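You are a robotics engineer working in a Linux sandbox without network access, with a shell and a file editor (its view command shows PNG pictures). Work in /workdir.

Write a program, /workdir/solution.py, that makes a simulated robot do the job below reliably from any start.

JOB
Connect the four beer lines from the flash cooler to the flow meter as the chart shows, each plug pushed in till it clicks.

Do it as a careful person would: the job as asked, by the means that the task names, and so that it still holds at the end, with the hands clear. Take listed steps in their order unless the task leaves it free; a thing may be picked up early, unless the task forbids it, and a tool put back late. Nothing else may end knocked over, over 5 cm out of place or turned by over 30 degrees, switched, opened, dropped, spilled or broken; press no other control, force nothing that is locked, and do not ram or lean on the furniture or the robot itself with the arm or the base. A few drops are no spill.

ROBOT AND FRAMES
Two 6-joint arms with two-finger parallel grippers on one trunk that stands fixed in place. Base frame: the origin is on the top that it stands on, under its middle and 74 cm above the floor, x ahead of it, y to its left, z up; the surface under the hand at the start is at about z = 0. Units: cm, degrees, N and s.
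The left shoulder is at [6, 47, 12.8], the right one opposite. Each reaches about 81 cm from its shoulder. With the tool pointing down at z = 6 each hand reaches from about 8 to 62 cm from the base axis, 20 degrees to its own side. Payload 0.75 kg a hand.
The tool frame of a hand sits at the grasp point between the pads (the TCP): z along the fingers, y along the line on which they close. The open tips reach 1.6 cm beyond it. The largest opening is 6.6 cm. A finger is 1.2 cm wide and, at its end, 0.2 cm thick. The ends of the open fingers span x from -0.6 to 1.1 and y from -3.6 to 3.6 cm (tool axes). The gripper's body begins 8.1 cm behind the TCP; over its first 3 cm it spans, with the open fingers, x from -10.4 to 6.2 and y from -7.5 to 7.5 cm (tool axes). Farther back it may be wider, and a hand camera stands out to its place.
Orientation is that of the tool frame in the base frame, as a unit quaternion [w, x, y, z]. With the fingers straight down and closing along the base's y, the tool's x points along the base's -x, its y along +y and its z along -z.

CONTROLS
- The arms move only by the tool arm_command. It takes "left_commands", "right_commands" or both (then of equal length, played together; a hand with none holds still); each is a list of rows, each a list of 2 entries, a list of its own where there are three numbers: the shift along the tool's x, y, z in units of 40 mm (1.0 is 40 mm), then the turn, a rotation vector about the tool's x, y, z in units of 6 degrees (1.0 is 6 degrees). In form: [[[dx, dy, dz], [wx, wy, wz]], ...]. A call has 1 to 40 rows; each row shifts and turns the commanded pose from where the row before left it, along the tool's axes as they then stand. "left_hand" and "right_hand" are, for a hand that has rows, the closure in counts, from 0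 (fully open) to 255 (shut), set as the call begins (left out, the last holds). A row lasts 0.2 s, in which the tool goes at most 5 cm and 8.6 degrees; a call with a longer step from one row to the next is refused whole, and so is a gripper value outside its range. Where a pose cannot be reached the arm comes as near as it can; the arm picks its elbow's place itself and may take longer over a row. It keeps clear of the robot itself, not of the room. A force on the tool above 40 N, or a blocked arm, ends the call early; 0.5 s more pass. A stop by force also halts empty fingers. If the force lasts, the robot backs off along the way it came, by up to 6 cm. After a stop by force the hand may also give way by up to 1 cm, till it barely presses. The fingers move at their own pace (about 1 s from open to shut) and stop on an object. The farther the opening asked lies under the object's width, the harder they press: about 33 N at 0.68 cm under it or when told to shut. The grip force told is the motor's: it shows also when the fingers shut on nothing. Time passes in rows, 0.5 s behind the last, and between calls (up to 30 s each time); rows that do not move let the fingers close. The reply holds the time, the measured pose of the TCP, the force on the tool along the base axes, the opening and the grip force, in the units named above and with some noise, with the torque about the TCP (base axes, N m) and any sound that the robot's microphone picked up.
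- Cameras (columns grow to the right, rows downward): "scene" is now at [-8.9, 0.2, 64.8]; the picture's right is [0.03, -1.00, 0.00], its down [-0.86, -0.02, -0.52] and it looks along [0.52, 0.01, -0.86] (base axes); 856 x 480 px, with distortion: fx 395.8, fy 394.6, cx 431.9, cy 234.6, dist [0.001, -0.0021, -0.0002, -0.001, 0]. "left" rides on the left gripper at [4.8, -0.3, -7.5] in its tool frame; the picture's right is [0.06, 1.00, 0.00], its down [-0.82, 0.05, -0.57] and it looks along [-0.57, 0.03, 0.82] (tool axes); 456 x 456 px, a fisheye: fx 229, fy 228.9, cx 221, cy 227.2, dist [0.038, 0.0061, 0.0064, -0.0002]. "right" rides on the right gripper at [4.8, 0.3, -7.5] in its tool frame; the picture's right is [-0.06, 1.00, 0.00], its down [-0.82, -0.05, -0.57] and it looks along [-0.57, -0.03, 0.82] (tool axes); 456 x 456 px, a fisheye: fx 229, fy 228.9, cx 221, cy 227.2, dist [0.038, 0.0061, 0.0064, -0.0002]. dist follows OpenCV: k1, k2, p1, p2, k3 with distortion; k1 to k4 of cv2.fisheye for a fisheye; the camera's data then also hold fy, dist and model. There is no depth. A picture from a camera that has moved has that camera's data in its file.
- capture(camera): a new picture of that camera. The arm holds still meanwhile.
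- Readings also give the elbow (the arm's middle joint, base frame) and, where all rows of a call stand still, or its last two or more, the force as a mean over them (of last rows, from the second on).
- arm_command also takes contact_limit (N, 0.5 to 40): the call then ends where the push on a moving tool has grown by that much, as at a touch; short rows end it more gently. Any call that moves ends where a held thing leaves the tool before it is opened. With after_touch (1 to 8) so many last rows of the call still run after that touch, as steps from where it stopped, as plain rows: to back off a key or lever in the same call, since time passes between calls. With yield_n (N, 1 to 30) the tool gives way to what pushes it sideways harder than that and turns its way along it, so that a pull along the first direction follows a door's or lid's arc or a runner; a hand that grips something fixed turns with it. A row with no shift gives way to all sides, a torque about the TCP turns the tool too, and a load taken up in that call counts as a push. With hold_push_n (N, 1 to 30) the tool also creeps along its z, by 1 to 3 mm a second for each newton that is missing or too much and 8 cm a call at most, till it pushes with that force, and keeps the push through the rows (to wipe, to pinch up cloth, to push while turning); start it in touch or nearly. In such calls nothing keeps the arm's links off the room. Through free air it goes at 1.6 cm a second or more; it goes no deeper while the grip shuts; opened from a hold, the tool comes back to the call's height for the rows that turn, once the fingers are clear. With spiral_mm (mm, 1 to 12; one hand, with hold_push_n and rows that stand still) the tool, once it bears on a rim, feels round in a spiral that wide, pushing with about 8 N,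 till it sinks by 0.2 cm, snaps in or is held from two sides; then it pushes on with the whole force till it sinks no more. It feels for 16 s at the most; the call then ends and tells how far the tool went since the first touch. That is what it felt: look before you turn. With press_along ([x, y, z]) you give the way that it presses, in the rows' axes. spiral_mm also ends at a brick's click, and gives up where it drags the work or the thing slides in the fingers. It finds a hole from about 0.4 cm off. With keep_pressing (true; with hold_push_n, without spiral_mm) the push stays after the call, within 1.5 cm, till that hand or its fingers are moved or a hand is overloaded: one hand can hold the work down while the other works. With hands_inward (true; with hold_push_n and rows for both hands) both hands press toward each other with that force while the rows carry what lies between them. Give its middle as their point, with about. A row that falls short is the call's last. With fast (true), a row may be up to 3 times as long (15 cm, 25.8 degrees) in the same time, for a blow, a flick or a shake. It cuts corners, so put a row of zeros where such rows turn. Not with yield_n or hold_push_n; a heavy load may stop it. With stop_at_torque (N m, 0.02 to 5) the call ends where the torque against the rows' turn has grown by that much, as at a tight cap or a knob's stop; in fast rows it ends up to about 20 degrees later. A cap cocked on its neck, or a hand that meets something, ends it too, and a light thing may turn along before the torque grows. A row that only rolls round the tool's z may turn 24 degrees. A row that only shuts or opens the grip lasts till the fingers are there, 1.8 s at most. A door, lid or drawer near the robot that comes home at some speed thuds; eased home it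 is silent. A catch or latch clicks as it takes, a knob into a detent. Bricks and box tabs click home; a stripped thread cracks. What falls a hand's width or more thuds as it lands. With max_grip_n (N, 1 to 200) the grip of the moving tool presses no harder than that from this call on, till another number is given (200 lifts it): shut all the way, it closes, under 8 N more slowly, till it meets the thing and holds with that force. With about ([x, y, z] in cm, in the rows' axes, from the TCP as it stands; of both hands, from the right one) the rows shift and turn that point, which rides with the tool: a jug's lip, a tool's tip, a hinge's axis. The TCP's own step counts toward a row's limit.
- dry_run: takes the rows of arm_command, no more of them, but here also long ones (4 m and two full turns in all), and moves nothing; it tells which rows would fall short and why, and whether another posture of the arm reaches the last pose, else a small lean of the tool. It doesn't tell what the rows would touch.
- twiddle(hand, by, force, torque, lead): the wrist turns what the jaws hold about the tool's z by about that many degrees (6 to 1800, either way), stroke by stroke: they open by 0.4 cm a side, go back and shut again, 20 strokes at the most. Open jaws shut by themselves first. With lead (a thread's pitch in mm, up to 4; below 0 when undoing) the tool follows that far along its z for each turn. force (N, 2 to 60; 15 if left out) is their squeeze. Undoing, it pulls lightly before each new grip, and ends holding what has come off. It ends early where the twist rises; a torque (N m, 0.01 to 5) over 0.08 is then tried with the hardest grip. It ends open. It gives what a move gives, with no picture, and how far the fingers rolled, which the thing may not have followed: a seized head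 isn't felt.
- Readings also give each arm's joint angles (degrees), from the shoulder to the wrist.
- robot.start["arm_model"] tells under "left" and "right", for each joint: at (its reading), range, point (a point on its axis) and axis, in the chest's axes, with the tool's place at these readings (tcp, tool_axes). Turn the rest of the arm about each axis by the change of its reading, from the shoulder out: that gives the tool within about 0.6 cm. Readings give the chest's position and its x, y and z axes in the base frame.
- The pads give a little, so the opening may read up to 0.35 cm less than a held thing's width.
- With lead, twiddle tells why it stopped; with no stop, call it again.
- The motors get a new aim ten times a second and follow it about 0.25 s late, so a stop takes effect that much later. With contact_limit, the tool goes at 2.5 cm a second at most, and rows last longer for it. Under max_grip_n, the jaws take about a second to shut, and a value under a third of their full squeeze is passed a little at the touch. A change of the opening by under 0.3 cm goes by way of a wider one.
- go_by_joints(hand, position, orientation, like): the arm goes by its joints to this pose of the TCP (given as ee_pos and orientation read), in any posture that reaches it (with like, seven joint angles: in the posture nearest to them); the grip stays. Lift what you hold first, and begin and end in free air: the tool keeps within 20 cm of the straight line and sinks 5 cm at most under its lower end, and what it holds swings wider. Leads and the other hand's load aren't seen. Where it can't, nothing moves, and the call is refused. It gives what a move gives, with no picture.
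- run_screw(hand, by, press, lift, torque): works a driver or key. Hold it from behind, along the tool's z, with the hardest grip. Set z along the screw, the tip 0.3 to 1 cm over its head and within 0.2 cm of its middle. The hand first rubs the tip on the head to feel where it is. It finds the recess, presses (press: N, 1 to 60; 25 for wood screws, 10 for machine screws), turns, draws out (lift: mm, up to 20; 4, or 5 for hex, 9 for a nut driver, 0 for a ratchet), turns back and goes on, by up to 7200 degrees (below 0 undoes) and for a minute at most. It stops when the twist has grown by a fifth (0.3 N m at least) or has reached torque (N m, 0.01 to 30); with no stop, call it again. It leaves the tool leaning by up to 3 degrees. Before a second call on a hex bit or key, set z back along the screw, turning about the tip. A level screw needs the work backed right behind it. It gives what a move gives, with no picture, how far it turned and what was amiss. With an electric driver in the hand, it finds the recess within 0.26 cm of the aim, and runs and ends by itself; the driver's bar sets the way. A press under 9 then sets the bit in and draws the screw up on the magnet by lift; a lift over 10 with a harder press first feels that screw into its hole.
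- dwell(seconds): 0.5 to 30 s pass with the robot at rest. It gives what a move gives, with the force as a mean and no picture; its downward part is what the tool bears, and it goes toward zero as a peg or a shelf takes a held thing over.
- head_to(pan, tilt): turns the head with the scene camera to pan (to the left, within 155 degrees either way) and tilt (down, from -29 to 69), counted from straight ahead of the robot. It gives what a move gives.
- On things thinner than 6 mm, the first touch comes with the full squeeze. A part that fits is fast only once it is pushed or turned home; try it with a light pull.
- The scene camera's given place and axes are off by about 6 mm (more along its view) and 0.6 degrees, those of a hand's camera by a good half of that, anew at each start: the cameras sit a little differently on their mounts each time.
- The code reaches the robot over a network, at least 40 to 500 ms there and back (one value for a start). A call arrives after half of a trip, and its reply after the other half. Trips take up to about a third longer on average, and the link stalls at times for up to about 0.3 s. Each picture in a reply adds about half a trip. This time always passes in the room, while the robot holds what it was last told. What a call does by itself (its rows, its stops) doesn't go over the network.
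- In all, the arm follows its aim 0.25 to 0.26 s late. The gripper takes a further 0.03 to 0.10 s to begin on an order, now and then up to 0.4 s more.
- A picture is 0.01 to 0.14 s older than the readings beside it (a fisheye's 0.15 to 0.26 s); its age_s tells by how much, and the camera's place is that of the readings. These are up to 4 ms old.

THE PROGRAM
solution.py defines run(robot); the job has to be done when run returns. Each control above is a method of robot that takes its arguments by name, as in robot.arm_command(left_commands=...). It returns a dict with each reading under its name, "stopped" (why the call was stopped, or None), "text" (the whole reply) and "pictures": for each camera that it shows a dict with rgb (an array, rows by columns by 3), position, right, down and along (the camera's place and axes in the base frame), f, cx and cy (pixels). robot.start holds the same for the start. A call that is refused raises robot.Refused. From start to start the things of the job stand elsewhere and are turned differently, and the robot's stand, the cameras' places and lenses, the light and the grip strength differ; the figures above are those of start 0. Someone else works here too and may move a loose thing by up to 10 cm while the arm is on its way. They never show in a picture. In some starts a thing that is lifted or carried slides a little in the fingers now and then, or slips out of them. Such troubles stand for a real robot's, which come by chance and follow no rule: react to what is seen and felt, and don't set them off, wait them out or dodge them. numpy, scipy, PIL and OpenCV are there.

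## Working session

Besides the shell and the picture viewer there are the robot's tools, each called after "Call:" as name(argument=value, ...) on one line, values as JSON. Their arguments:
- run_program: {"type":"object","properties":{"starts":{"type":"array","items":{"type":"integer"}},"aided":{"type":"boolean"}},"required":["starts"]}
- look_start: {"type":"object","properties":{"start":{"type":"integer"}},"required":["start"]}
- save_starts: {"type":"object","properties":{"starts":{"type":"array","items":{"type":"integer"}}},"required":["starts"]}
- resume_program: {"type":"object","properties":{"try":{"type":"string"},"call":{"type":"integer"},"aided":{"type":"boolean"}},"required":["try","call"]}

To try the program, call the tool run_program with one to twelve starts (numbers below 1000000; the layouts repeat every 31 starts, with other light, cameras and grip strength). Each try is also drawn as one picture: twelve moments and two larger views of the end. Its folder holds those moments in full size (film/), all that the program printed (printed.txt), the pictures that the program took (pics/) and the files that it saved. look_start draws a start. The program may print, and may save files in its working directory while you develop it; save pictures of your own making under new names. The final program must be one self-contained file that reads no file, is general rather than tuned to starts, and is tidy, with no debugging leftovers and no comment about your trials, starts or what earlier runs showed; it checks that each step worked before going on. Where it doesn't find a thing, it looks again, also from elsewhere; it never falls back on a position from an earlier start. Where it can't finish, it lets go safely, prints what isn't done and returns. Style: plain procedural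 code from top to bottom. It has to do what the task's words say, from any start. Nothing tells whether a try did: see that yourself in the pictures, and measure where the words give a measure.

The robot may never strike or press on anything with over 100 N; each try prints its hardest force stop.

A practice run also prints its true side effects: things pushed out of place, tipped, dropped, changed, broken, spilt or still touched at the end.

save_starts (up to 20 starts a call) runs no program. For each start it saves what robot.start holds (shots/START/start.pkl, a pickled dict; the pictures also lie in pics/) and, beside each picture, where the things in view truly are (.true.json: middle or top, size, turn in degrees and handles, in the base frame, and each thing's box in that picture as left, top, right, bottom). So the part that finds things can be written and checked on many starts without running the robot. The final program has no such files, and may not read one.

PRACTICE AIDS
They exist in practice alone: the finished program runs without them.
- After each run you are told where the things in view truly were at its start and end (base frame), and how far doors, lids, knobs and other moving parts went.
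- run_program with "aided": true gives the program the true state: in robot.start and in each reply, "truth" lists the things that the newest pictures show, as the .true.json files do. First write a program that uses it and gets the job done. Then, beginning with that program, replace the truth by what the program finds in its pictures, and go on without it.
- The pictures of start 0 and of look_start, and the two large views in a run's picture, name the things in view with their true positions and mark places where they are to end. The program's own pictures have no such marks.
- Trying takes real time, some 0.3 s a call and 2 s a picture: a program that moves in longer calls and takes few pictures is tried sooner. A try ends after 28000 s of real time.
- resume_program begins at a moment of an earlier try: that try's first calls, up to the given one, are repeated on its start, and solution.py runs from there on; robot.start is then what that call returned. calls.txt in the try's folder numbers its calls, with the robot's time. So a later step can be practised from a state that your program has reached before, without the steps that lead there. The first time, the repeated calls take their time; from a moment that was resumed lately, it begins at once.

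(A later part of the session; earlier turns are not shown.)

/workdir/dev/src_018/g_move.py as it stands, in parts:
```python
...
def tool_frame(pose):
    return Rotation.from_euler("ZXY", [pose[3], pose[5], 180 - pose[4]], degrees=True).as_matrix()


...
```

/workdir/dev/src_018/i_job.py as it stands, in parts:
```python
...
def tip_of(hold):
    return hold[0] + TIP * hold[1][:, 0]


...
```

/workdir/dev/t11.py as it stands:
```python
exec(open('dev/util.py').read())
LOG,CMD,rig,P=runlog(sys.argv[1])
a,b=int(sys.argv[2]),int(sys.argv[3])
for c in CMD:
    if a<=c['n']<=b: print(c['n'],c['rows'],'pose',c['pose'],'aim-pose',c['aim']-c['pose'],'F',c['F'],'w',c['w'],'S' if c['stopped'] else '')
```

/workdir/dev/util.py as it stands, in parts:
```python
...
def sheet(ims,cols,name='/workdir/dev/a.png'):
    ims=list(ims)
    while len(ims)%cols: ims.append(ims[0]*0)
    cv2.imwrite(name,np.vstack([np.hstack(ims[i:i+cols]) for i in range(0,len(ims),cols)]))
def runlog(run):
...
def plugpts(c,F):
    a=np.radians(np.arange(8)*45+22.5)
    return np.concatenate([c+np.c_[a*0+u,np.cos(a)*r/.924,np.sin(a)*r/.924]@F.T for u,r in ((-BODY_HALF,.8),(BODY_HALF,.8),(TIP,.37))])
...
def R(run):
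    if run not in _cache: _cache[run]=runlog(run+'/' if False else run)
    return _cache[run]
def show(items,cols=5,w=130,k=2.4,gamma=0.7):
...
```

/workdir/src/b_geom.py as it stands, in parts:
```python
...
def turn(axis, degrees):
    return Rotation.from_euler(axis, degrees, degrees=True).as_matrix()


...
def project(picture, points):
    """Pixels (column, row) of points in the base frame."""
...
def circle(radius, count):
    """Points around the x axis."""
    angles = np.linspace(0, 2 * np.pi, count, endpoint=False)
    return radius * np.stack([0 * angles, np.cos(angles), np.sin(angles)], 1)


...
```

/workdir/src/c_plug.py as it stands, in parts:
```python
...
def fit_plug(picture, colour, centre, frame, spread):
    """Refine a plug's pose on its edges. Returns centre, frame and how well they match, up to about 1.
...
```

View /workdir/dev/m0.png

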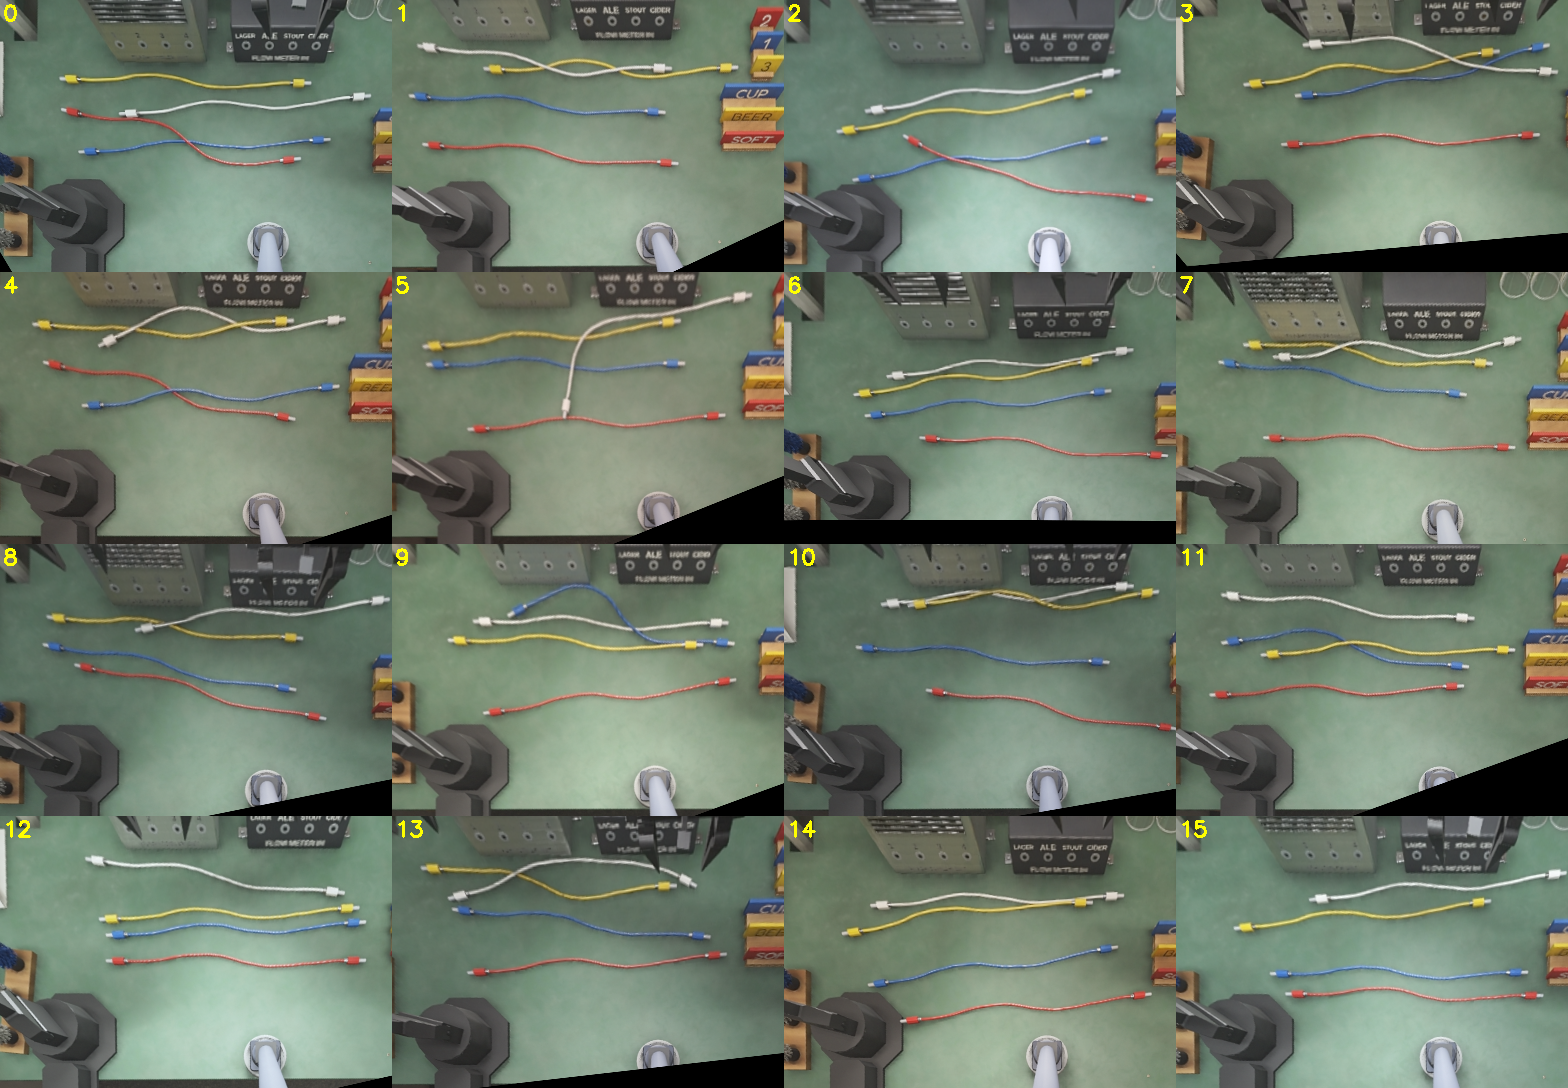

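View /workdir/dev/m1.png

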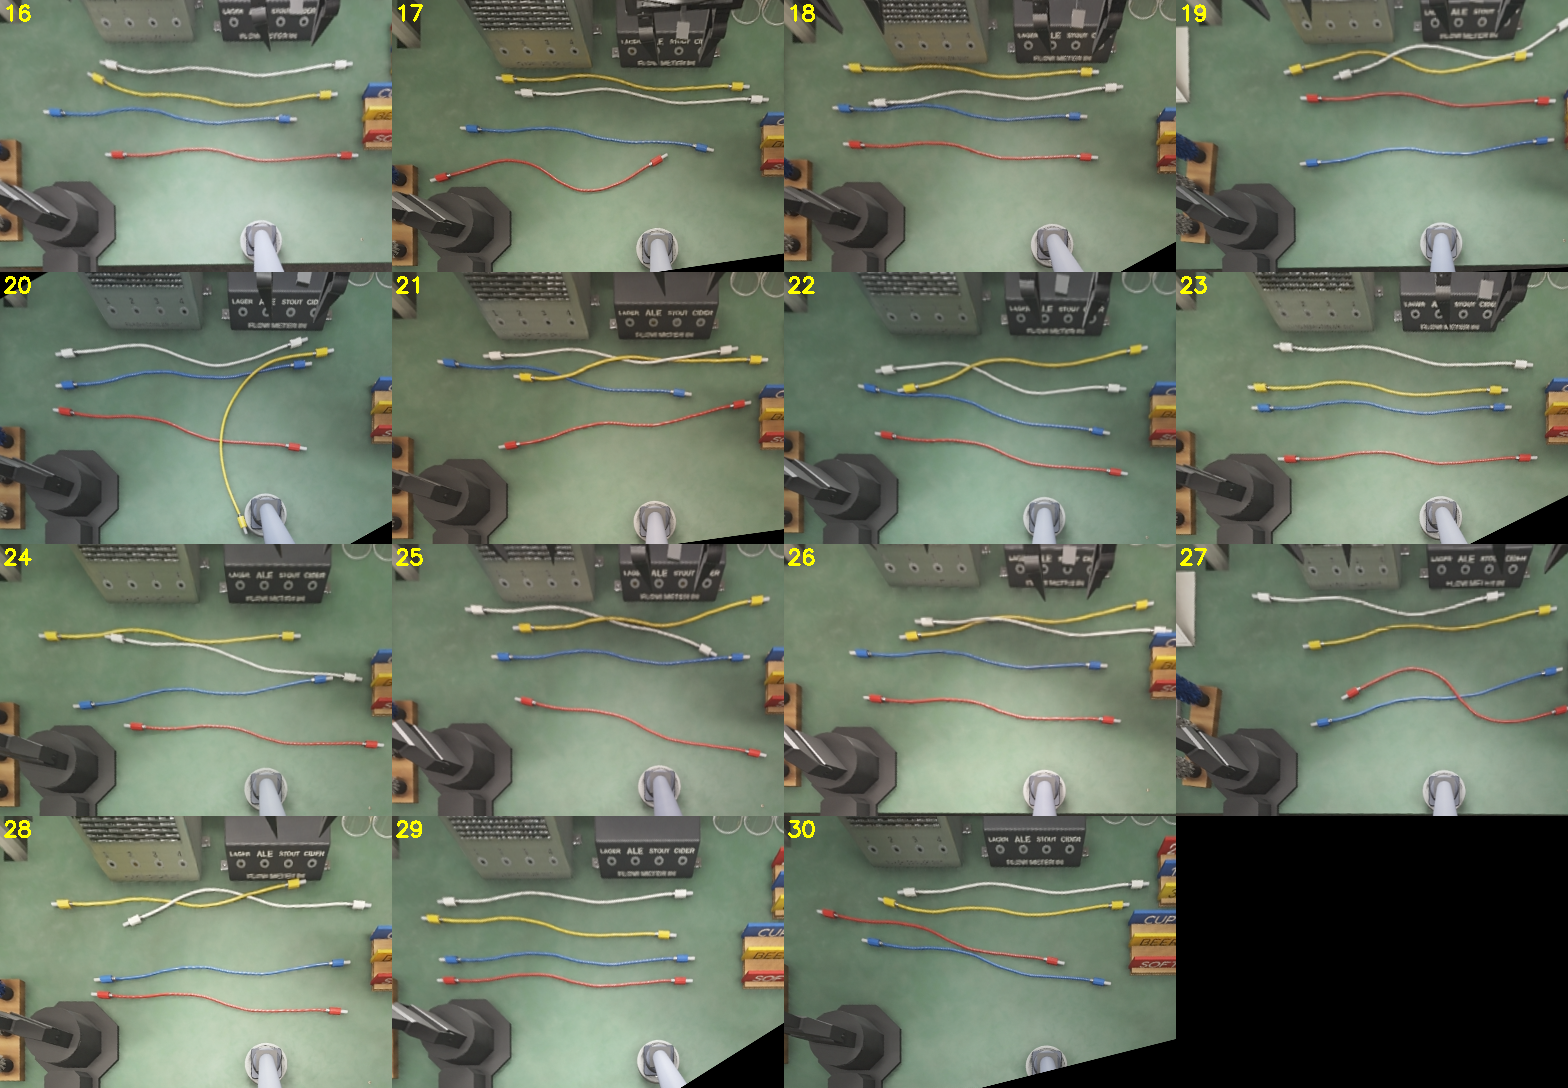

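```bash
cd /workdir; sed -n '/^  25 /,/^  62 /p' runs/018_start5/log.txt | cut -c1-200; python3 dev/t11.py 018_start5 26 58 | cut -c1-170; ls runs/018_start5 runs/018_start5/film
```

```text
  25   42 next_step ========== ((yellow, meter), {hand: left, centre: [47.77 -3.96  0.8 ], yaw: -90.00, direct: False, score: 6.40}) grasp [ 46.68  -3.41   2.19 -90.    25.    38.  ] to [ 32.68  -4.6 
  28   53 fit_plug ([47.54 -3.46  0.41], ypr[-86.6  -2.2   1.3], 0.69)
  30   56 fit_plug ([47.31 -3.49  0.7 ], ypr[-86.5  -0.2   1.9], 0.63)
  33   61 touch True at [ 45.95  -3.25   2.96 -87.14  24.73  38.02]
  36   67 touch False at [ 46.1   -3.39   2.89 -86.71  25.56  38.59]
  37   69 pick_up FAILED w 0.03
  39   73 carry_out False
  43   81 next_step ========== ((yellow, meter), {hand: left, centre: [48.37 -3.96  0.8 ], yaw: -80.00, direct: False, score: 4.15}) grasp [ 47.46  -3.57   2.23 -80.    25.    30.  ] to [ 32.68   1.4 
  46   92 fit_plug ([48.59 -3.23  0.5 ], ypr[-84.5  -2.2   1.7], 0.69)
  48   95 fit_plug ([48.34 -3.63  0.4 ], ypr[-85.3  -2.5  -0.5], 0.51)
  51  101 touch True at [ 47.6   -3.47   3.43 -84.77  26.01  30.51]
  54  106 touch True at [ 47.51  -3.5    3.38 -84.74  25.84  30.49]
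  56  109 pick_up FAILED w 0.01
  58  113 carry_out False
  62  121 next_step ========== ((yellow, cooler), {hand: left, centre: [41.77 53.94  0.8 ], yaw: 90.00, direct: True, score: 10.20}) grasp [ 41.53  53.03   2.13  90.    45.   -10.  ] to [40.94 29.1   
26 20 pose [ 41.31  -3.25  18.8  -90.93  23.55  37.34] aim-pose [ 0.26 -0.23  1.05  0.94  1.45  0.74] F [-1.2  2.3 -0.6] w 2.62 
27 6 pose [ 46.76  -3.47   9.11 -89.69  24.96  37.63] aim-pose [ 0.28  0.08 -0.08  0.25  0.3   0.39] F [-1.3  3.   0.3] w 2.62 
29 5 pose [ 46.51  -3.1    5.41 -86.1   25.82  38.21] aim-pose [-0.49  0.15 -1.28 -1.14 -1.64 -0.73] F [ 0.1 -0.1  0.9] w 2.62 
31 4 pose [ 46.17  -2.89   3.99 -86.64  24.65  38.02] aim-pose [-0.38 -0.07 -0.67 -0.49 -0.47 -0.54] F [0.  0.4 1. ] w 2.62 
32 2 pose [ 46.16  -3.     3.49 -86.84  24.5   38.14] aim-pose [-0.38  0.05 -0.97 -0.29 -0.32 -0.66] F [-1.7  3.   2.3] w 2.59 
33 14 pose [ 45.95  -3.25   2.96 -87.14  24.73  38.02] aim-pose [-0.11  0.37 -3.14 -0.29 -1.05 -0.41] F [ 0.4 -1.3 -1.5] w 2.59 S
34 1 pose [ 45.95  -3.24   2.97 -87.14  24.73  38.02] aim-pose [ 0.   -0.01  0.39  0.    0.    0.  ] F [ 0.2 -3.1 -1.7] w 2.59 
35 5 pose [ 45.91  -3.22   2.96 -87.29  24.58  37.95] aim-pose [ 0.04 -0.03  0.4   0.16  0.16  0.08] F [ 0.8 -1.6 -2.7] w 1.81 
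36 9 pose [ 46.1   -3.39   2.89 -86.71  25.56  38.59] aim-pose [-0.15  0.14 -1.13 -0.42 -0.82 -0.57] F [-0.6  0.7  1.8] w 1.81 
37 5 pose [ 46.27  -3.4    3.08 -86.53  25.57  38.98] aim-pose [-0.32  0.15 -1.32 -0.61 -0.84 -0.96] F [-0.8  1.   2.8] w 0.03 
38 5 pose [ 46.23  -3.44   2.95 -86.51  25.74  38.82] aim-pose [-0.28  0.19 -1.19 -0.63 -1.01 -0.79] F [0.1 0.2 1.2] w 3.0 
39 7 pose [ 45.32  -2.42   6.06 -86.23  25.34  39.09] aim-pose [-0.61 -0.22  0.46 -0.81  0.12 -0.26] F [ 3.4 -4.8 -1.6] w 3.0 
40 4 pose [ 42.26  -2.4   11.17 -86.23  25.34  39.09] aim-pose [-0.29  0.02  0.03 -0.55 -0.28  0.01] F [ 2.  -4.4 -0.7] w 3.0 
41 7 pose [ 33.04  -2.45  20.63 -85.52  26.31  39.15] aim-pose [-0.26 -0.16  0.18  0.18  0.41 -0.05] F [ 1.8 -3.2 -0.2] w 3.0 
42 16 pose [24.2  45.41 28.24 -0.47  1.15 -1.6 ] aim-pose [-0.26 -0.36  0.17  0.41 -0.29  1.39] F [ 1.9 -0.8  1. ] w 6.61 
44 20 pose [ 41.28  -3.39  18.52 -81.03  23.07  29.5 ] aim-pose [ 0.29 -0.23  1.31  1.02  1.94  0.55] F [-3.   5.1 -1. ] w 2.6 
45 6 pose [ 47.12  -4.13   9.53 -80.25  25.67  30.05] aim-pose [ 0.66  0.58 -0.5   0.28 -0.65  0.01] F [-0.9  1.3  0.6] w 2.6 
47 6 pose [ 47.62  -2.69   4.9  -84.18  24.77  29.73] aim-pose [ 0.14  0.32 -0.67 -0.75 -0.72 -0.18] F [ 0.  -0.5  1.4] w 2.6 
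49 4 pose [ 47.44  -3.14   4.01 -85.83  24.79  30.01] aim-pose [-0.4   0.01 -0.98 -0.48 -0.73 -0.47] F [-0.7  0.5  1.7] w 2.6 
50 2 pose [ 47.61  -3.28   3.51 -84.67  25.72  30.2 ] aim-pose [-0.54  0.18 -1.26 -1.17 -1.49 -0.71] F [-0.7  0.5  2. ] w 2.6 
51 14 pose [ 47.6   -3.47   3.43 -84.77  26.01  30.51] aim-pose [-0.39  0.23 -3.61 -0.4  -1.06 -0.83] F [-1.1  1.3  1.1] w 2.59 S
52 1 pose [ 47.46  -3.39   3.34 -84.92  25.6   30.35] aim-pose [ 0.14 -0.08  0.49  0.15  0.41  0.16] F [-1.   0.4 -1.8] w 2.59 
53 5 pose [ 47.44  -3.37   3.35 -84.89  25.5   30.25] aim-pose [ 0.16 -0.1   0.48  0.12  0.51  0.27] F [-1.5  0.6 -1.2] w 1.8 
54 9 pose [ 47.51  -3.5    3.38 -84.74  25.84  30.49] aim-pose [ 0.09  0.03 -1.15 -0.03  0.17  0.02] F [-1.3  2.1  0.4] w 1.8 S
55 1 pose [ 47.45  -3.38   3.33 -84.93  25.4   30.18] aim-pose [ 0.06 -0.12  0.45  0.2   0.43  0.31] F [-1.2  1.4 -0.5] w 1.8 
56 5 pose [ 47.45  -3.48   3.4  -84.75  25.8   30.15] aim-pose [ 0.06 -0.02  0.38  0.01  0.04  0.34] F [-0.8 -1.1 -0.6] w 0.01 
57 5 pose [ 47.46  -3.49   3.44 -84.75  25.8   30.15] aim-pose [ 0.05 -0.01  0.34  0.01  0.04  0.34] F [-0.3  0.9 -1.2] w 3.01 
58 6 pose [ 46.57  -2.4    6.4  -84.86  25.37  29.8 ] aim-pose [-0.46 -0.34  0.77 -0.42  0.22  0.33] F [ 3.3 -4.8 -0.5] w 3.01 
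runs/018_start5:
calls.txt
film
film.png
log.pkl
log.txt
pics
printed.txt
solution.py

runs/018_start5/film:
00_0s.png
01_43s.png
02_96s.png
03_156s.png
04_247s.png
05_376s.png
06_548s.png
07_665s.png
08_765s.png
09_890s.png
10_1002s.png
11_1112s.png
```

```bash
cd /workdir; cat > dev/full.py <<'E'
exec(open('dev/util.py').read())
# full.py run:n ...  whole hand pictures
ims=[]
for a in sys.argv[1:]:
    run,n=a.split(':'); LOG,CMD,rig,P=R(run); p=P[int(n)]
    im=p['rgb'][:,:,::-1].copy()
    for l in LOG:
        if l[0]=='fit_plug' and l[1]==int(n):
            for x in project(p,plugpts(*l[3][:2])): cv2.circle(im,tuple(np.round(x).astype(int)),0,(255,0,255),-1)
    im=(255*(im[::-1,::-1]/255.)**0.75).astype(np.uint8).copy()[40:400,48:408]; im=cv2.resize(im,None,fx=1.4,fy=1.4,interpolation=cv2.INTER_CUBIC)
    cv2.putText(im,a,(3,15),0,.6,(0,255,255),2); ims.append(im)
sheet(ims,3)
E
python3 dev/full.py 018_start5:30 018_start5:48 018_start4:30 018_start4:48 018_start10:430 018_start20:279;  python3 dev/t11.py 018_start4 31 38 | cut -c1-170; python3 dev/t11.py 018_start4 49 57 | cut -c1-170; grep -n "fit_plug" runs/018_start4/log.txt | head -4; python3 - <<'E'
exec(open('/workdir/dev/util.py').read())
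for r in ('018_start5','018_start4'):
    LOG,CMD,rig,P=R(r); print(rig['left']['rows'])
E
```

```text
31 4 pose [ 46.3   -4.52   4.13 -91.17  25.17  38.13] aim-pose [ 0.13  0.34 -0.77 -0.07 -0.94 -0.71] F [ 0.3 -0.3  0.6] w 2.57 
32 2 pose [ 46.48  -4.75   3.71 -91.13  25.09  38.01] aim-pose [-0.28 -0.19 -0.44 -0.03  0.17 -0.02] F [-2.9  3.8  1.2] w 2.57 
33 14 pose [ 46.53  -4.72   3.09 -91.11  24.86  38.11] aim-pose [-0.19 -0.38 -2.37 -0.02  0.48 -0.1 ] F [ 1.  -1.3 -0.8] w 2.57 S
34 1 pose [ 46.34  -4.58   2.88 -91.39  24.26  37.32] aim-pose [ 0.19 -0.14  0.61  0.28  0.6   0.8 ] F [ 0.4  0.1 -0.6] w 2.6 
35 5 pose [ 46.32  -4.62   2.93 -91.67  24.19  37.39] aim-pose [ 0.21 -0.1   0.56  0.56  0.67  0.72] F [ 0.2 -0.3 -1.8] w 1.9 
36 9 pose [ 46.54  -4.91   3.08 -90.84  25.57  38.2 ] aim-pose [-0.01  0.19 -1.19 -0.27 -0.71 -0.09] F [-0.8  1.7  0.6] w 1.9 
37 5 pose [ 46.6   -5.05   3.25 -90.42  26.09  38.5 ] aim-pose [-0.07  0.33 -1.36 -0.69 -1.23 -0.39] F [-0.5  0.2  1.6] w 0.03 
38 5 pose [ 46.62  -5.01   3.21 -90.53  25.95  38.57] aim-pose [-0.09  0.29 -1.32 -0.58 -1.09 -0.46] F [ 0.4 -0.5  1.2] w 2.99 
49 4 pose [ 47.77  -4.56   4.49 -84.73  25.16  29.86] aim-pose [ 0.05  0.44 -1.12 -0.32 -1.12 -0.3 ] F [-1.   0.3  0.3] w 2.62 
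50 4 pose [ 47.91  -4.55   4.14 -84.01  25.57  30.23] aim-pose [-0.54  0.07 -1.56 -1.1  -1.35 -0.73] F [-0.2  0.7 -0.1] w 2.62 
51 14 pose [ 47.92  -4.64   2.67 -83.96  25.79  30.56] aim-pose [-0.4   0.12 -2.23 -0.55 -1.   -0.81] F [-0.8  0.6  0.5] w 2.59 S
52 1 pose [ 47.9   -4.55   2.65 -84.02  25.5   30.32] aim-pose [ 0.02 -0.09  0.42  0.06  0.29  0.24] F [-1.1 -0.3  0.3] w 2.59 
53 5 pose [ 47.89  -4.52   2.66 -84.02  25.42  30.4 ] aim-pose [ 0.03 -0.12  0.41  0.06  0.37  0.16] F [-0.5  0.3 -0.7] w 1.79 
54 9 pose [ 48.12  -4.8    2.47 -83.5   26.61  31.11] aim-pose [-0.2   0.16 -1.   -0.46 -0.82 -0.55] F [ 0.6 -0.2  2. ] w 1.79 
55 5 pose [ 48.16  -4.81   2.49 -83.42  26.77  30.9 ] aim-pose [-0.24  0.17 -1.02 -0.54 -0.98 -0.34] F [-1.6  2.1  3.6] w 1.53 
56 7 pose [ 47.97  -4.85   8.63 -84.18  25.88  30.28] aim-pose [ 0.28 -0.11  1.78  0.99  1.69  1.1 ] F [-0.3 -0.1 -2.3] w 1.44 
57 9 pose [ 36.37  -5.17  12.95 -79.36  25.14  30.43] aim-pose [-0.42 -0.24  0.23 -0.64 -0.14 -0.45] F [ 1.9 -4.8 -1.2] w 1.44 
10:  28   46 fit_plug ([47.56 -5.11  0.76], ypr[-90.9  -3.5   1.2], 0.69)
11:  30   48 fit_plug ([47.42 -5.17  0.76], ypr[-91.2  -2.7   0.7], 0.64)
17:  46   82 fit_plug ([48.75 -4.86  0.73], ypr[-84.3  -2.4   2.3], 0.69)
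18:  48   84 fit_plug ([48.63 -4.99  0.75], ypr[-84.6  -2.    0.4], 0.59)
{'cooler': (array([51.72, 31.78,  5.54]), array([[ 1.  ,  0.03, -0.  ],
       [-0.03,  1.  , -0.03],
       [ 0.  ,  0.03,  1.  ]])), 'meter': (array([51.76,  1.74,  5.91]), array([[ 1.  ,  0.01, -0.  ],
       [-0.01,  1.  , -0.01],
       [ 0.  ,  0.01,  1.  ]]))}
{'cooler': (array([50.79, 31.13,  5.38]), array([[ 1.  ,  0.05,  0.  ],
       [-0.05,  1.  ,  0.01],
       [-0.  , -0.01,  1.  ]])), 'meter': (array([50.84,  1.13,  5.25]), array([[ 1.  ,  0.05,  0.  ],
       [-0.05,  1.  ,  0.  ],
       [-0.  , -0.  ,  1.  ]]))}
```

View /workdir/dev/a.png

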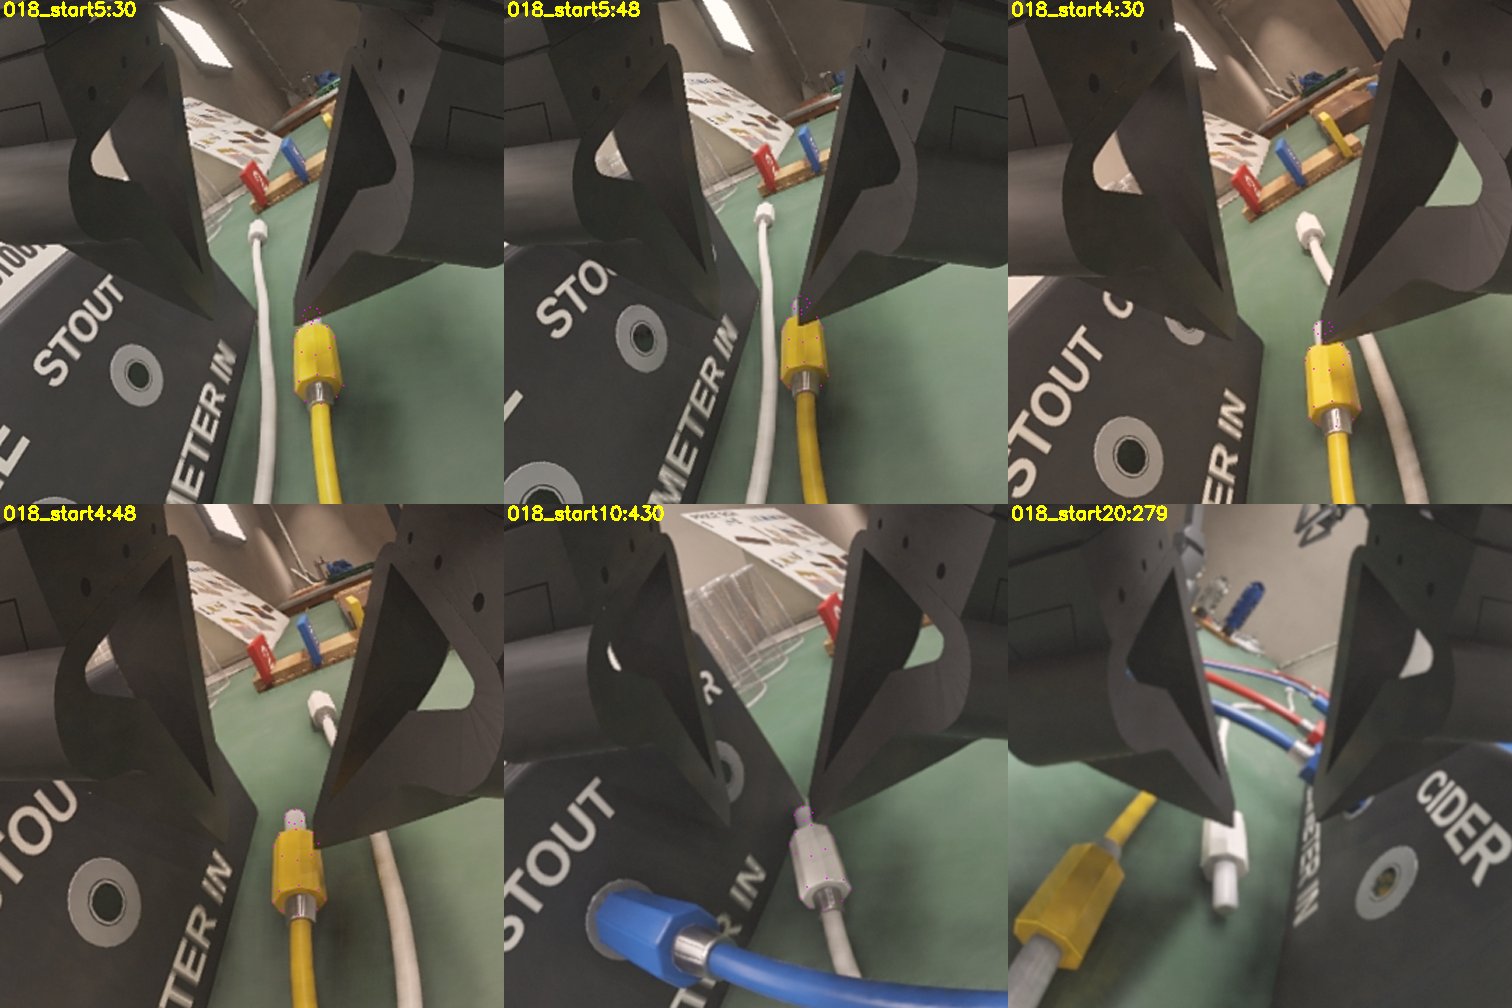

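```bash
cd /workdir; awk '$1>=222 && $1<=247' runs/018_start0/log.txt | grep -v "bring_tip\|fit_plug" | cut -c1-210; python3 dev/t11.py 018_start0 232 246 | cut -c1-170; echo; awk '$1>=403 && $1<=430' runs/018_start3/log.txt | grep -v "bring_tip\|fit_plug" | cut -c1-210;  python3 dev/t11.py 018_start3 412 420 | cut -c1-170
```

```text
 222  395 press f 4 off [ 0.01  0.   -0.02] F [-5.8 -0.5  0.6] w 1.46 tcp [43.28  1.5   4.52  1.8  21.56 -0.34]
 223  395 held_plug offset [ 0.49  0.01 -1.32] in-hand ypr[-0.4 -1.  -2.2] w 1.46 tip [46.76  1.6   3.25]
 223  395 fit_socket [46.76  1.53  4.51]
 230  405 press f 0 off [-0.14 -0.09 -0.17] F [-3.   6.1  0.1] w 1.46 tcp [43.43  1.32  5.66  2.22 21.9   0.04]
 231  407 press f 3 off [-0.1  -0.09 -0.26] F [-7.   4.6 -2.3] w 1.46 tcp [43.73  1.34  5.56  2.13 21.9   0.17]
 232  408 press f 6 off [-0.19 -0.1  -0.25] F [-8.1  4.1 -0.6] w 1.46 tcp [43.94  1.34  5.57  2.13 21.9   0.17]
 233  410 press f 9 off [ 0.08 -0.1  -0.24] F [-12.5   4.2  -2.4] w 1.46 tcp [44.41  1.34  5.58  2.23 22.04  0.03]
 233  410 slide_in True off [ 1.14 -0.06 -0.16]
 233  410 enter_socket [47.9   1.47  4.34]
 234  413 press f 16 off [-0.26 -0.09 -0.03] F [-22.7   7.9   1.5] w 1.46 tcp [44.6   1.27  5.55  2.11 22.04  0.06]
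 235  414 !! arm_command ['stopped in row 6 (left hand): the arm was blocked; the commanded pose is now the measured one']
 235  414 press f 21 off [-0.21 -0.01  0.03] F [-1.   2.8 -0.6] w 1.46 tcp [44.65  1.34  5.61  2.16 22.04  0.28]
 236  419 !! arm_command ['stopped in row 18 (left hand): the arm was blocked; the commanded pose is now the measured one']
 236  419 press f 25 off [-0.09 -0.    0.05] F [-0.6  2.5 -1. ] w 1.46 tcp [44.77  1.36  5.63  1.84 22.15 -0.13]
 237  420 push_till_click False
 242  429 touch True at [41.48  1.07  6.02  1.62 22.04  0.5 ]
 243  432 press f 12 off [0.91 0.42 0.17] F [-13.6   5.2  -0.4] w 1.04 tcp [42.83  1.5   6.18  2.04 22.49  0.29]
 244  435 !! arm_command ['heard: snap']
 244  435 press f 20 off [1.22 0.36 0.2 ] F [-19.1   0.6   0.7] w 1.09 tcp [43.13  1.45  6.2   2.11 22.85  0.04]
 245  437 push_till_click True
 245  437 push_home True
 247  441 carry_out True
232 4 pose [43.94  1.34  5.57  2.13 21.9   0.17] aim-pose [ 2.45  1.56  0.28  1.97  1.13 -0.31] F [-8.1  4.1 -0.6] w 1.46 
233 4 pose [44.41  1.34  5.58  2.23 22.04  0.03] aim-pose [ 3.18  2.31  0.41  2.76  1.57 -0.21] F [-12.5   4.2  -2.4] w 1.46 
234 11 pose [44.6   1.27  5.55  2.11 22.04  0.06] aim-pose [ 5.79  4.16  0.54  4.95  2.93 -0.08] F [-22.7   7.9   1.5] w 1.46 
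235 9 pose [44.65  1.34  5.61  2.16 22.04  0.28] aim-pose [ 7.3   5.45  0.73  6.39  3.89 -0.35] F [-1.   2.8 -0.6] w 1.46 S
236 24 pose [44.77  1.36  5.63  1.84 22.15 -0.13] aim-pose [8.4  6.57 0.91 7.89 4.55 0.02] F [-0.6  2.5 -1. ] w 1.46 S
237 1 pose [44.77  1.36  5.64  1.84 22.15 -0.13] aim-pose [ 0.    0.   -0.01  0.    0.    0.  ] F [-1.8  2.3 -0.9] w 1.46 
238 5 pose [44.76  1.37  5.65  1.87 22.15 -0.01] aim-pose [ 0.01 -0.01 -0.02 -0.02 -0.   -0.11] F [-3.2  4.  -0.8] w 2.25 
239 7 pose [41.69  1.29  4.88  2.11 21.91  0.64] aim-pose [-0.39 -0.11  0.95 -0.3   0.38 -0.82] F [ 2.7 -6.2 -0.6] w 2.25 
240 4 pose [41.44  1.2   5.64  1.88 21.8   0.69] aim-pose [-0.01 -0.37  0.73 -0.25  0.45 -0.76] F [ 0.3 -0.4 -2.2] w 2.25 
241 5 pose [41.45  1.15  5.86  1.86 21.91  0.57] aim-pose [-0.13 -0.33  0.55 -0.46  0.23 -0.6 ] F [ 1.6 -1.3 -2.1] w 1.04 
242 8 pose [41.48  1.07  6.02  1.62 22.04  0.5 ] aim-pose [ 1.34 -0.19  0.39 -0.21  0.1  -0.53] F [ 1.2 -2.3  0.4] w 1.04 S
243 11 pose [42.83  1.5   6.18  2.04 22.49  0.29] aim-pose [3.37 2.36 0.14 3.16 1.66 0.26] F [-13.6   5.2  -0.4] w 1.04 
244 11 pose [43.13  1.45  6.2   2.11 22.85  0.04] aim-pose [5.63 4.4  0.49 5.43 2.81 0.47] F [-19.1   0.6   0.7] w 1.09 
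245 9 pose [43.05  1.48  6.15  2.29 22.84 -0.23] aim-pose [ 0.08 -0.03  0.05 -0.18  0.01  0.27] F [ 0.  -1.   0.9] w 1.06 
246 5 pose [43.06  1.46  6.15  2.16 22.84 -0.32] aim-pose [ 0.07 -0.01  0.05 -0.04  0.01  0.36] F [ 0.3 -1.5  0.8] w 2.99 

 403  706 held_plug offset [ 0.79 -0.06 -0.97] in-hand ypr[ -0.1 -10.   -4.1] w 1.46 tip [51.48 24.6   4.1 ]
 403  706 fit_socket [51.47 24.95  5.16]
 410  716 press f 0 off [ 0.09 -0.02 -0.  ] F [-4.7  2.4  1. ] w 1.46 tcp [48.12 24.94  5.6   0.87 44.56 -0.6 ]
 411  718 press f 3 off [-0.13 -0.04 -0.02] F [-13.6   4.8   6.2] w 1.46 tcp [48.39 24.95  5.58  0.55 44.56 -0.47]
 412  719 press f 6 off [-0.09 -0.04  0.06] F [-13.9   4.    2.4] w 1.46 tcp [48.7  24.94  5.66  0.76 44.51 -0.56]
 413  720 press f 9 off [-0.12 -0.06  0.06] F [-22.8   4.2   6. ] w 1.46 tcp [48.86 24.91  5.66  0.91 44.56 -0.5 ]
 413  720 slide_in True off [ 1.13 -0.04  0.05]
 413  720 enter_socket [52.6  24.9   5.21]
 414  723 press f 16 off [-0.31 -0.02  0.  ] F [-30.6   5.6   8.1] w 1.46 tcp [49.01 24.89  5.67  0.96 44.05 -0.39]
 415  725 press f 21 off [-0.22 -0.04 -0.01] F [-35.6   6.1   9.8] w 1.46 tcp [49.1  24.87  5.66  1.23 44.15 -0.62]
 416  726 !! arm_command ['stopped in row 3 (left hand): the force on the tool passed its limit at 40 N (the readings are from after the stop); the commanded pose is now the mea']
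 416  726 press f 25 off [-0.17 -0.02  0.01] F [-4.9  1.5  5.6] w 1.45 tcp [49.15 24.89  5.68  1.17 44.04 -0.47]
 417  727 push_till_click False
 422  737 touch True at [46.11 24.52  6.34  1.08 44.19 -0.69]
 423  739 press f 12 off [0.6  0.63 0.16] F [-7.6  1.5  0.8] w 1.08 tcp [47.16 25.14  6.49  1.32 44.56 -0.42]
 424  741 press f 20 off [0.65 0.58 0.16] F [-15.7   0.3   1.3] w 1.09 tcp [47.21 25.09  6.49  1.36 44.41 -0.31]
 425  743 press f 25 off [0.71 0.57 0.21] F [-18.1  -1.1   1.7] w 1.10 tcp [47.26 25.08  6.54  1.4  44.66 -0.2 ]
 426  745 press f 29 off [0.91 0.64 0.26] F [-16.6  -1.4  -0.8] w 1.11 tcp [47.46 25.16  6.59  1.04 44.67 -0.18]
 427  747 !! arm_command ['heard: snap']
 427  747 press f 32 off [1.03 0.69 0.36] F [-18.   -1.4  -2.4] w 1.12 tcp [47.58 25.21  6.68  0.98 45.03 -0.03]
 428  749 push_till_click True
 428  749 push_home True
 430  753 carry_out True
412 3 pose [48.7  24.94  5.66  0.76 44.51 -0.56] aim-pose [0.96 0.72 0.07 0.97 0.85 0.33] F [-13.9   4.    2.4] w 1.46 
413 3 pose [48.86 24.91  5.66  0.91 44.56 -0.5 ] aim-pose [1.28 1.09 0.22 1.23 1.05 0.29] F [-22.8   4.2   6. ] w 1.46 
414 8 pose [49.01 24.89  5.67  0.96 44.05 -0.39] aim-pose [2.16 1.88 0.66 2.18 1.84 0.07] F [-30.6   5.6   8.1] w 1.46 
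415 7 pose [49.1  24.87  5.66  1.23 44.15 -0.62] aim-pose [2.55 2.49 0.93 2.58 2.17 0.35] F [-35.6   6.1   9.8] w 1.46 
416 7 pose [49.15 24.89  5.68  1.17 44.04 -0.47] aim-pose [2.88 2.95 1.11 3.19 2.61 0.24] F [-4.9  1.5  5.6] w 1.45 S
417 1 pose [49.15 24.9   5.69  1.32 44.04 -0.41] aim-pose [ 0.   -0.01 -0.01 -0.15 -0.   -0.06] F [-3.4  1.2  3.9] w 1.45 
418 5 pose [49.15 24.9   5.72  1.17 44.04 -0.47] aim-pose [ 0.   -0.01 -0.04  0.    0.    0.  ] F [0.8 0.2 0.2] w 2.26 
419 7 pose [45.82 24.87  5.7   1.25 43.79 -0.26] aim-pose [-0.23 -0.04  0.36 -0.14  0.33 -0.27] F [ 3.4 -2.3 -2. ] w 2.26 
420 4 pose [45.91 24.7   6.08  1.   43.58 -0.28] aim-pose [ 0.11 -0.26  0.53 -0.08  0.92 -0.42] F [ 0.3  0.1 -2.4] w 2.26 
```

```bash
cd /workdir; cat > dev/t16.py <<'E'
exec(open('dev/util.py').read())
# end-to-end: refit the touch picture of each insertion, compare the aim with where the tip was when captured
out=[]
for d in sorted(glob.glob('runs/018_*/log.pkl')):
    run=d.split('/')[1]; LOG,CMD,rig,P=runlog(run); C={c['n']:c for c in CMD}
    last=None; prev=None
    for i,l in enumerate(LOG):
        if l[0]=='held_plug' and l[3] is not None:
            hand,colour,hold=l[2]; p=P[l[1]]; tcp,tool=p['pose'][:3],tool_frame(p['pose'])
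            if p['pose'][2]>3 and prev is not None: hold=prev
            c,F,q=fit_plug(p,colour,tcp+tool@hold[0],tool@hold[1],[0.5,0.15,0.3,4,5,1.5])
            prev=(tool.T@(c-tcp),tool.T@F); last=dict(n=l[1],p=p,hand=hand,colour=colour,hold=prev,old=l[3],q=q)
        if l[0]=='fit_socket' and l[3] is not None and last and last['n']==l[1]: last['sock']=l[3]; last['args']=l[2]
        if l[0]=='slide_in' and last and 'sock' in last:
            p=last['p']; tcp,tool=p['pose'][:3],tool_frame(p['pose']); near,frame=last['args'][:2]; way=frame[:,0]
            tip=tcp+tool@tip_of(last['hold']); ray=last['sock']-p['position']
            sock=p['position']+ray*((tip-p['position'])@way)/(ray@way)
            pose=C[l[1]]['pose']; new=(pose[:3]+tool_frame(pose)@tip_of(last['hold'])-sock)@frame
            old=(pose[:3]+tool_frame(pose)@tip_of(last['old'])-last['sock'])@frame
            G=turn('ZX',[p['pose'][3],p['pose'][5]]); ypr=Rotation.from_matrix(G.T@tool@last['hold'][1]).as_euler('ZYX',degrees=True)
            out.append((l[3],p['pose'][4],*new,*old))
            if not l[3] or np.abs(new[1:]).max()>.22: print(run,l[1],last['colour'],last['hand'],l[3],'pitch %.0f q %.2f'%(p['pose'][4],last['q']),'new',new,'old',old,ypr.round(1))
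out=np.array(out,float)
for name,i in (('22',out[:,1]<40),('45',out[:,1]>40)):
    o=out[i&(out[:,0]>0)]; print(name,len(o),'mean',o[:,2:].mean(0),'std',o[:,2:].std(0))
E
python3 dev/t16.py
```

```text
018_start10 416 white left True pitch 44 q 0.47 new [ 1.13 -0.14 -0.35] old [ 1.13 -0.11 -0.06] [-0.8  8.1 -0.5]
018_start12 230 red right False pitch 21 q 0.56 new [0.16 0.05 0.01] old [ 0.17  0.05 -0.12] [-0.4 -5.7 -0.1]
018_start12 238 red right False pitch 21 q 0.56 new [0.19 0.05 0.03] old [ 0.19  0.04 -0.1 ] [-0.4 -5.7 -0.1]
018_start12 253 red right False pitch 21 q 0.55 new [ 0.14  0.08 -0.  ] old [ 0.15  0.08 -0.14] [-0.4 -6.   0. ]
018_start12 261 red right False pitch 21 q 0.55 new [0.   0.24 0.33] old [0.01 0.24 0.2 ] [-0.4 -6.   0. ]
018_start12 269 red right False pitch 21 q 0.55 new [ 0.04  0.09 -0.15] old [ 0.04  0.09 -0.28] [-0.4 -6.   0. ]
018_start12 284 red right False pitch 22 q 0.55 new [0.06 0.1  0.02] old [ 0.06  0.1  -0.12] [-0.5 -7.5 -0. ]
018_start12 292 red right False pitch 22 q 0.55 new [-0.05  0.43 -0.03] old [-0.05  0.43 -0.18] [-0.5 -7.5 -0. ]
018_start4 271 red left False pitch 21 q 0.52 new [-0.01 -0.24  0.22] old [ 0.   -0.25  0.07] [ 0.  -6.1  0.9]
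018_start5 234 red right False pitch 21 q 0.50 new [0.16 0.07 0.05] old [ 0.16  0.09 -0.05] [ 0.3 -4.2  0.5]
018_start8 416 white left False pitch 44 q 0.47 new [-0.01 -0.19 -0.82] old [-0.01 -0.21 -0.26] [-0.2  6.   3.4]
018_start8 424 white left False pitch 44 q 0.47 new [-0.04 -0.03 -0.79] old [-0.04 -0.06 -0.22] [-0.2  6.   3.4]
018_start8 439 white left False pitch 45 q 0.48 new [ 0.16 -0.07 -0.43] old [ 0.16 -0.09 -0.11] [-0.6  5.4  5.7]
018_start8 450 white left True pitch 45 q 0.48 new [ 1.19 -0.04 -0.27] old [ 1.19 -0.07  0.05] [-0.6  5.4  5.7]
22 27 mean [ 1.15 -0.03  0.06  1.15 -0.04 -0.07] std [0.07 0.06 0.03 0.07 0.06 0.04]
45 28 mean [ 1.13 -0.04  0.    1.13 -0.03 -0.05] std [0.07 0.07 0.1  0.07 0.08 0.05]
```

```bash
cd /workdir; awk '$1>=210 && $1<=306' runs/018_start12/log.txt | grep -v "fit_plug" | grep -B1 "press\|slide_in\|held\|socket" | grep -v "^--" | cut -c1-150 | sed 's/tcp.*//' ; python3 - <<'E'
exec(open('/workdir/dev/util.py').read())
LOG,CMD,rig,P=R('018_start12')
show([('018_start12',n) for n in sorted(P) if 205<n<300 and P[n]['cam']!='scene'],5,110,2.8)
E
```

```text
 211  361 held_plug offset [-0.15 -0.01 -1.35] in-hand ypr[-0.1 -3.7 -0.1] w 1.46 tip [ 23.88 -24.56   0.77]
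 216  374 bring_tip off [ 0.1  -0.01 -0.06]
 217  374 held_plug offset [ 0.1   0.01 -1.52] in-hand ypr[-0.5 -2.7  0.6] w 1.46 tip [47.03 -4.64  3.46]
 217  374 fit_socket [51.13 -4.26  5.05]
 220  381 touch True at [48.44 -4.08  5.19  2.75 20.97 -0.28]
 221  382 press f 4 off [ 0.01 -0.04  0.11] F [-9.4 -5.8 -0.7] w 1.46 
 222  382 held_plug offset [ 0.11  0.03 -1.53] in-hand ypr[-0.7 -4.   0.3] w 1.46 tip [51.55 -3.98  3.98]
 222  382 fit_socket [51.57 -4.45  4.94]
 228  391 bring_tip off [-0.16 -0.04  0.01]
 229  392 press f 0 off [-0.17  0.07 -0.17] F [-6.8 -6.1  0.2] w 1.46 
 230  394 press f 3 off [-0.37  0.04 -0.2 ] F [-12.2  -8.7   2.9] w 1.46 
 230  394 slide_in False off [ 0.16  0.05 -0.12]
 236  402 bring_tip off [ 0.17 -0.07  0.03]
 237  403 press f 0 off [-0.16  0.08 -0.1 ] F [-5.  -4.8 -0.7] w 1.46 
 238  405 press f 3 off [-0.36  0.04 -0.12] F [-10.9  -7.1   1.2] w 1.46 
 238  405 slide_in False off [ 0.19  0.05 -0.1 ]
 243  413 touch True at [48.43 -4.04  5.79  2.31 21.46  0.5 ]
 244  415 press f 4 off [ 0.02 -0.04  0.1 ] F [-9.5 -6.4 -1.9] w 1.46 
 245  415 held_plug offset [ 0.12  0.03 -1.53] in-hand ypr[-0.6 -4.   0.3] w 1.46 tip [51.56 -3.95  4.57]
 245  415 fit_socket [51.58 -4.45  4.93]
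 251  423 bring_tip off [ 0.09 -0.08  0.01]
 252  425 press f 0 off [-0.22  0.1  -0.13] F [-4.8 -5.7 -0.8] w 1.46 
 253  426 press f 3 off [-0.34  0.09 -0.15] F [-8.1 -3.4  3.6] w 1.46 
 253  426 slide_in False off [ 0.14  0.09 -0.14]
 259  434 bring_tip off [-0.04  0.09  0.03]
 260  436 press f 0 off [-0.3   0.12 -0.05] F [-7.3 -5.7  0.1] w 1.46 
 261  437 press f 3 off [-0.41  0.19 -0.08] F [-11.9  -8.5   0.5] w 1.46 
 261  437 slide_in False off [-0.01  0.24 -0.06]
 267  445 bring_tip off [-0.13  0.03  0.  ]
 268  446 press f 0 off [-0.28  0.03 -0.04] F [-7.8 -5.4  3.2] w 1.46 
 269  447 press f 3 off [-0.38  0.05 -0.03] F [-10.4  -6.3   4.6] w 1.46 
 269  447 slide_in False off [ 0.04  0.09 -0.04]
 274  455 touch True at [48.49 -4.44  5.98  2.34 22.05  0.6 ]
 275  457 press f 4 off [ 0.01 -0.02 -0.01] F [-8.2 -3.7  2.6] w 1.46 
 276  457 held_plug offset [ 0.14  0.01 -1.53] in-hand ypr[-0.7 -5.   0.3] w 1.46 tip [51.63 -4.35  4.71]
 276  457 fit_socket [51.63 -4.46  4.9 ]
 282  466 bring_tip off [ 0.05 -0.03 -0.05]
 283  467 press f 0 off [-0.28  0.12 -0.06] F [-6.6 -5.9 -0.9] w 1.46 
 284  468 press f 3 off [-0.37  0.09 -0.1 ] F [-11.8  -8.8   2.9] w 1.46 
 284  468 slide_in False off [ 0.06  0.1  -0.13]
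 290  476 bring_tip off [ 0.2  -0.12 -0.06]
 291  478 press f 0 off [-0.37  0.14 -0.16] F [-5.7 -5.2 -0.5] w 1.46 
 292  479 press f 3 off [-0.4   0.18 -0.15] F [-8.  -5.4 -1. ] w 1.46 
 292  479 slide_in False off [-0.06  0.17 -0.18]
 298  487 bring_tip off [-0.02 -0.04 -0.08]
 299  488 press f 0 off [-0.05  0.21 -0.1 ] F [-5.1 -4.4  0.3] w 1.46 
 300  490 press f 3 off [-0.12  0.2  -0.1 ] F [-9.6 -5.9  1.3] w 1.46 
 301  491 press f 6 off [ 0.12  0.19 -0.08] F [-9.7 -5.5  0.7] w 1.46 
 301  491 slide_in True off [ 1.06  0.22 -0.06]
 301  491 enter_socket [52.7  -4.49  4.84]
 302  494 !! arm_command ['heard: snap']
 302  494 press f 16 off [ 0.21 -0.02  0.01] F [-25.   -9.7   4.8] w 1.46 
```

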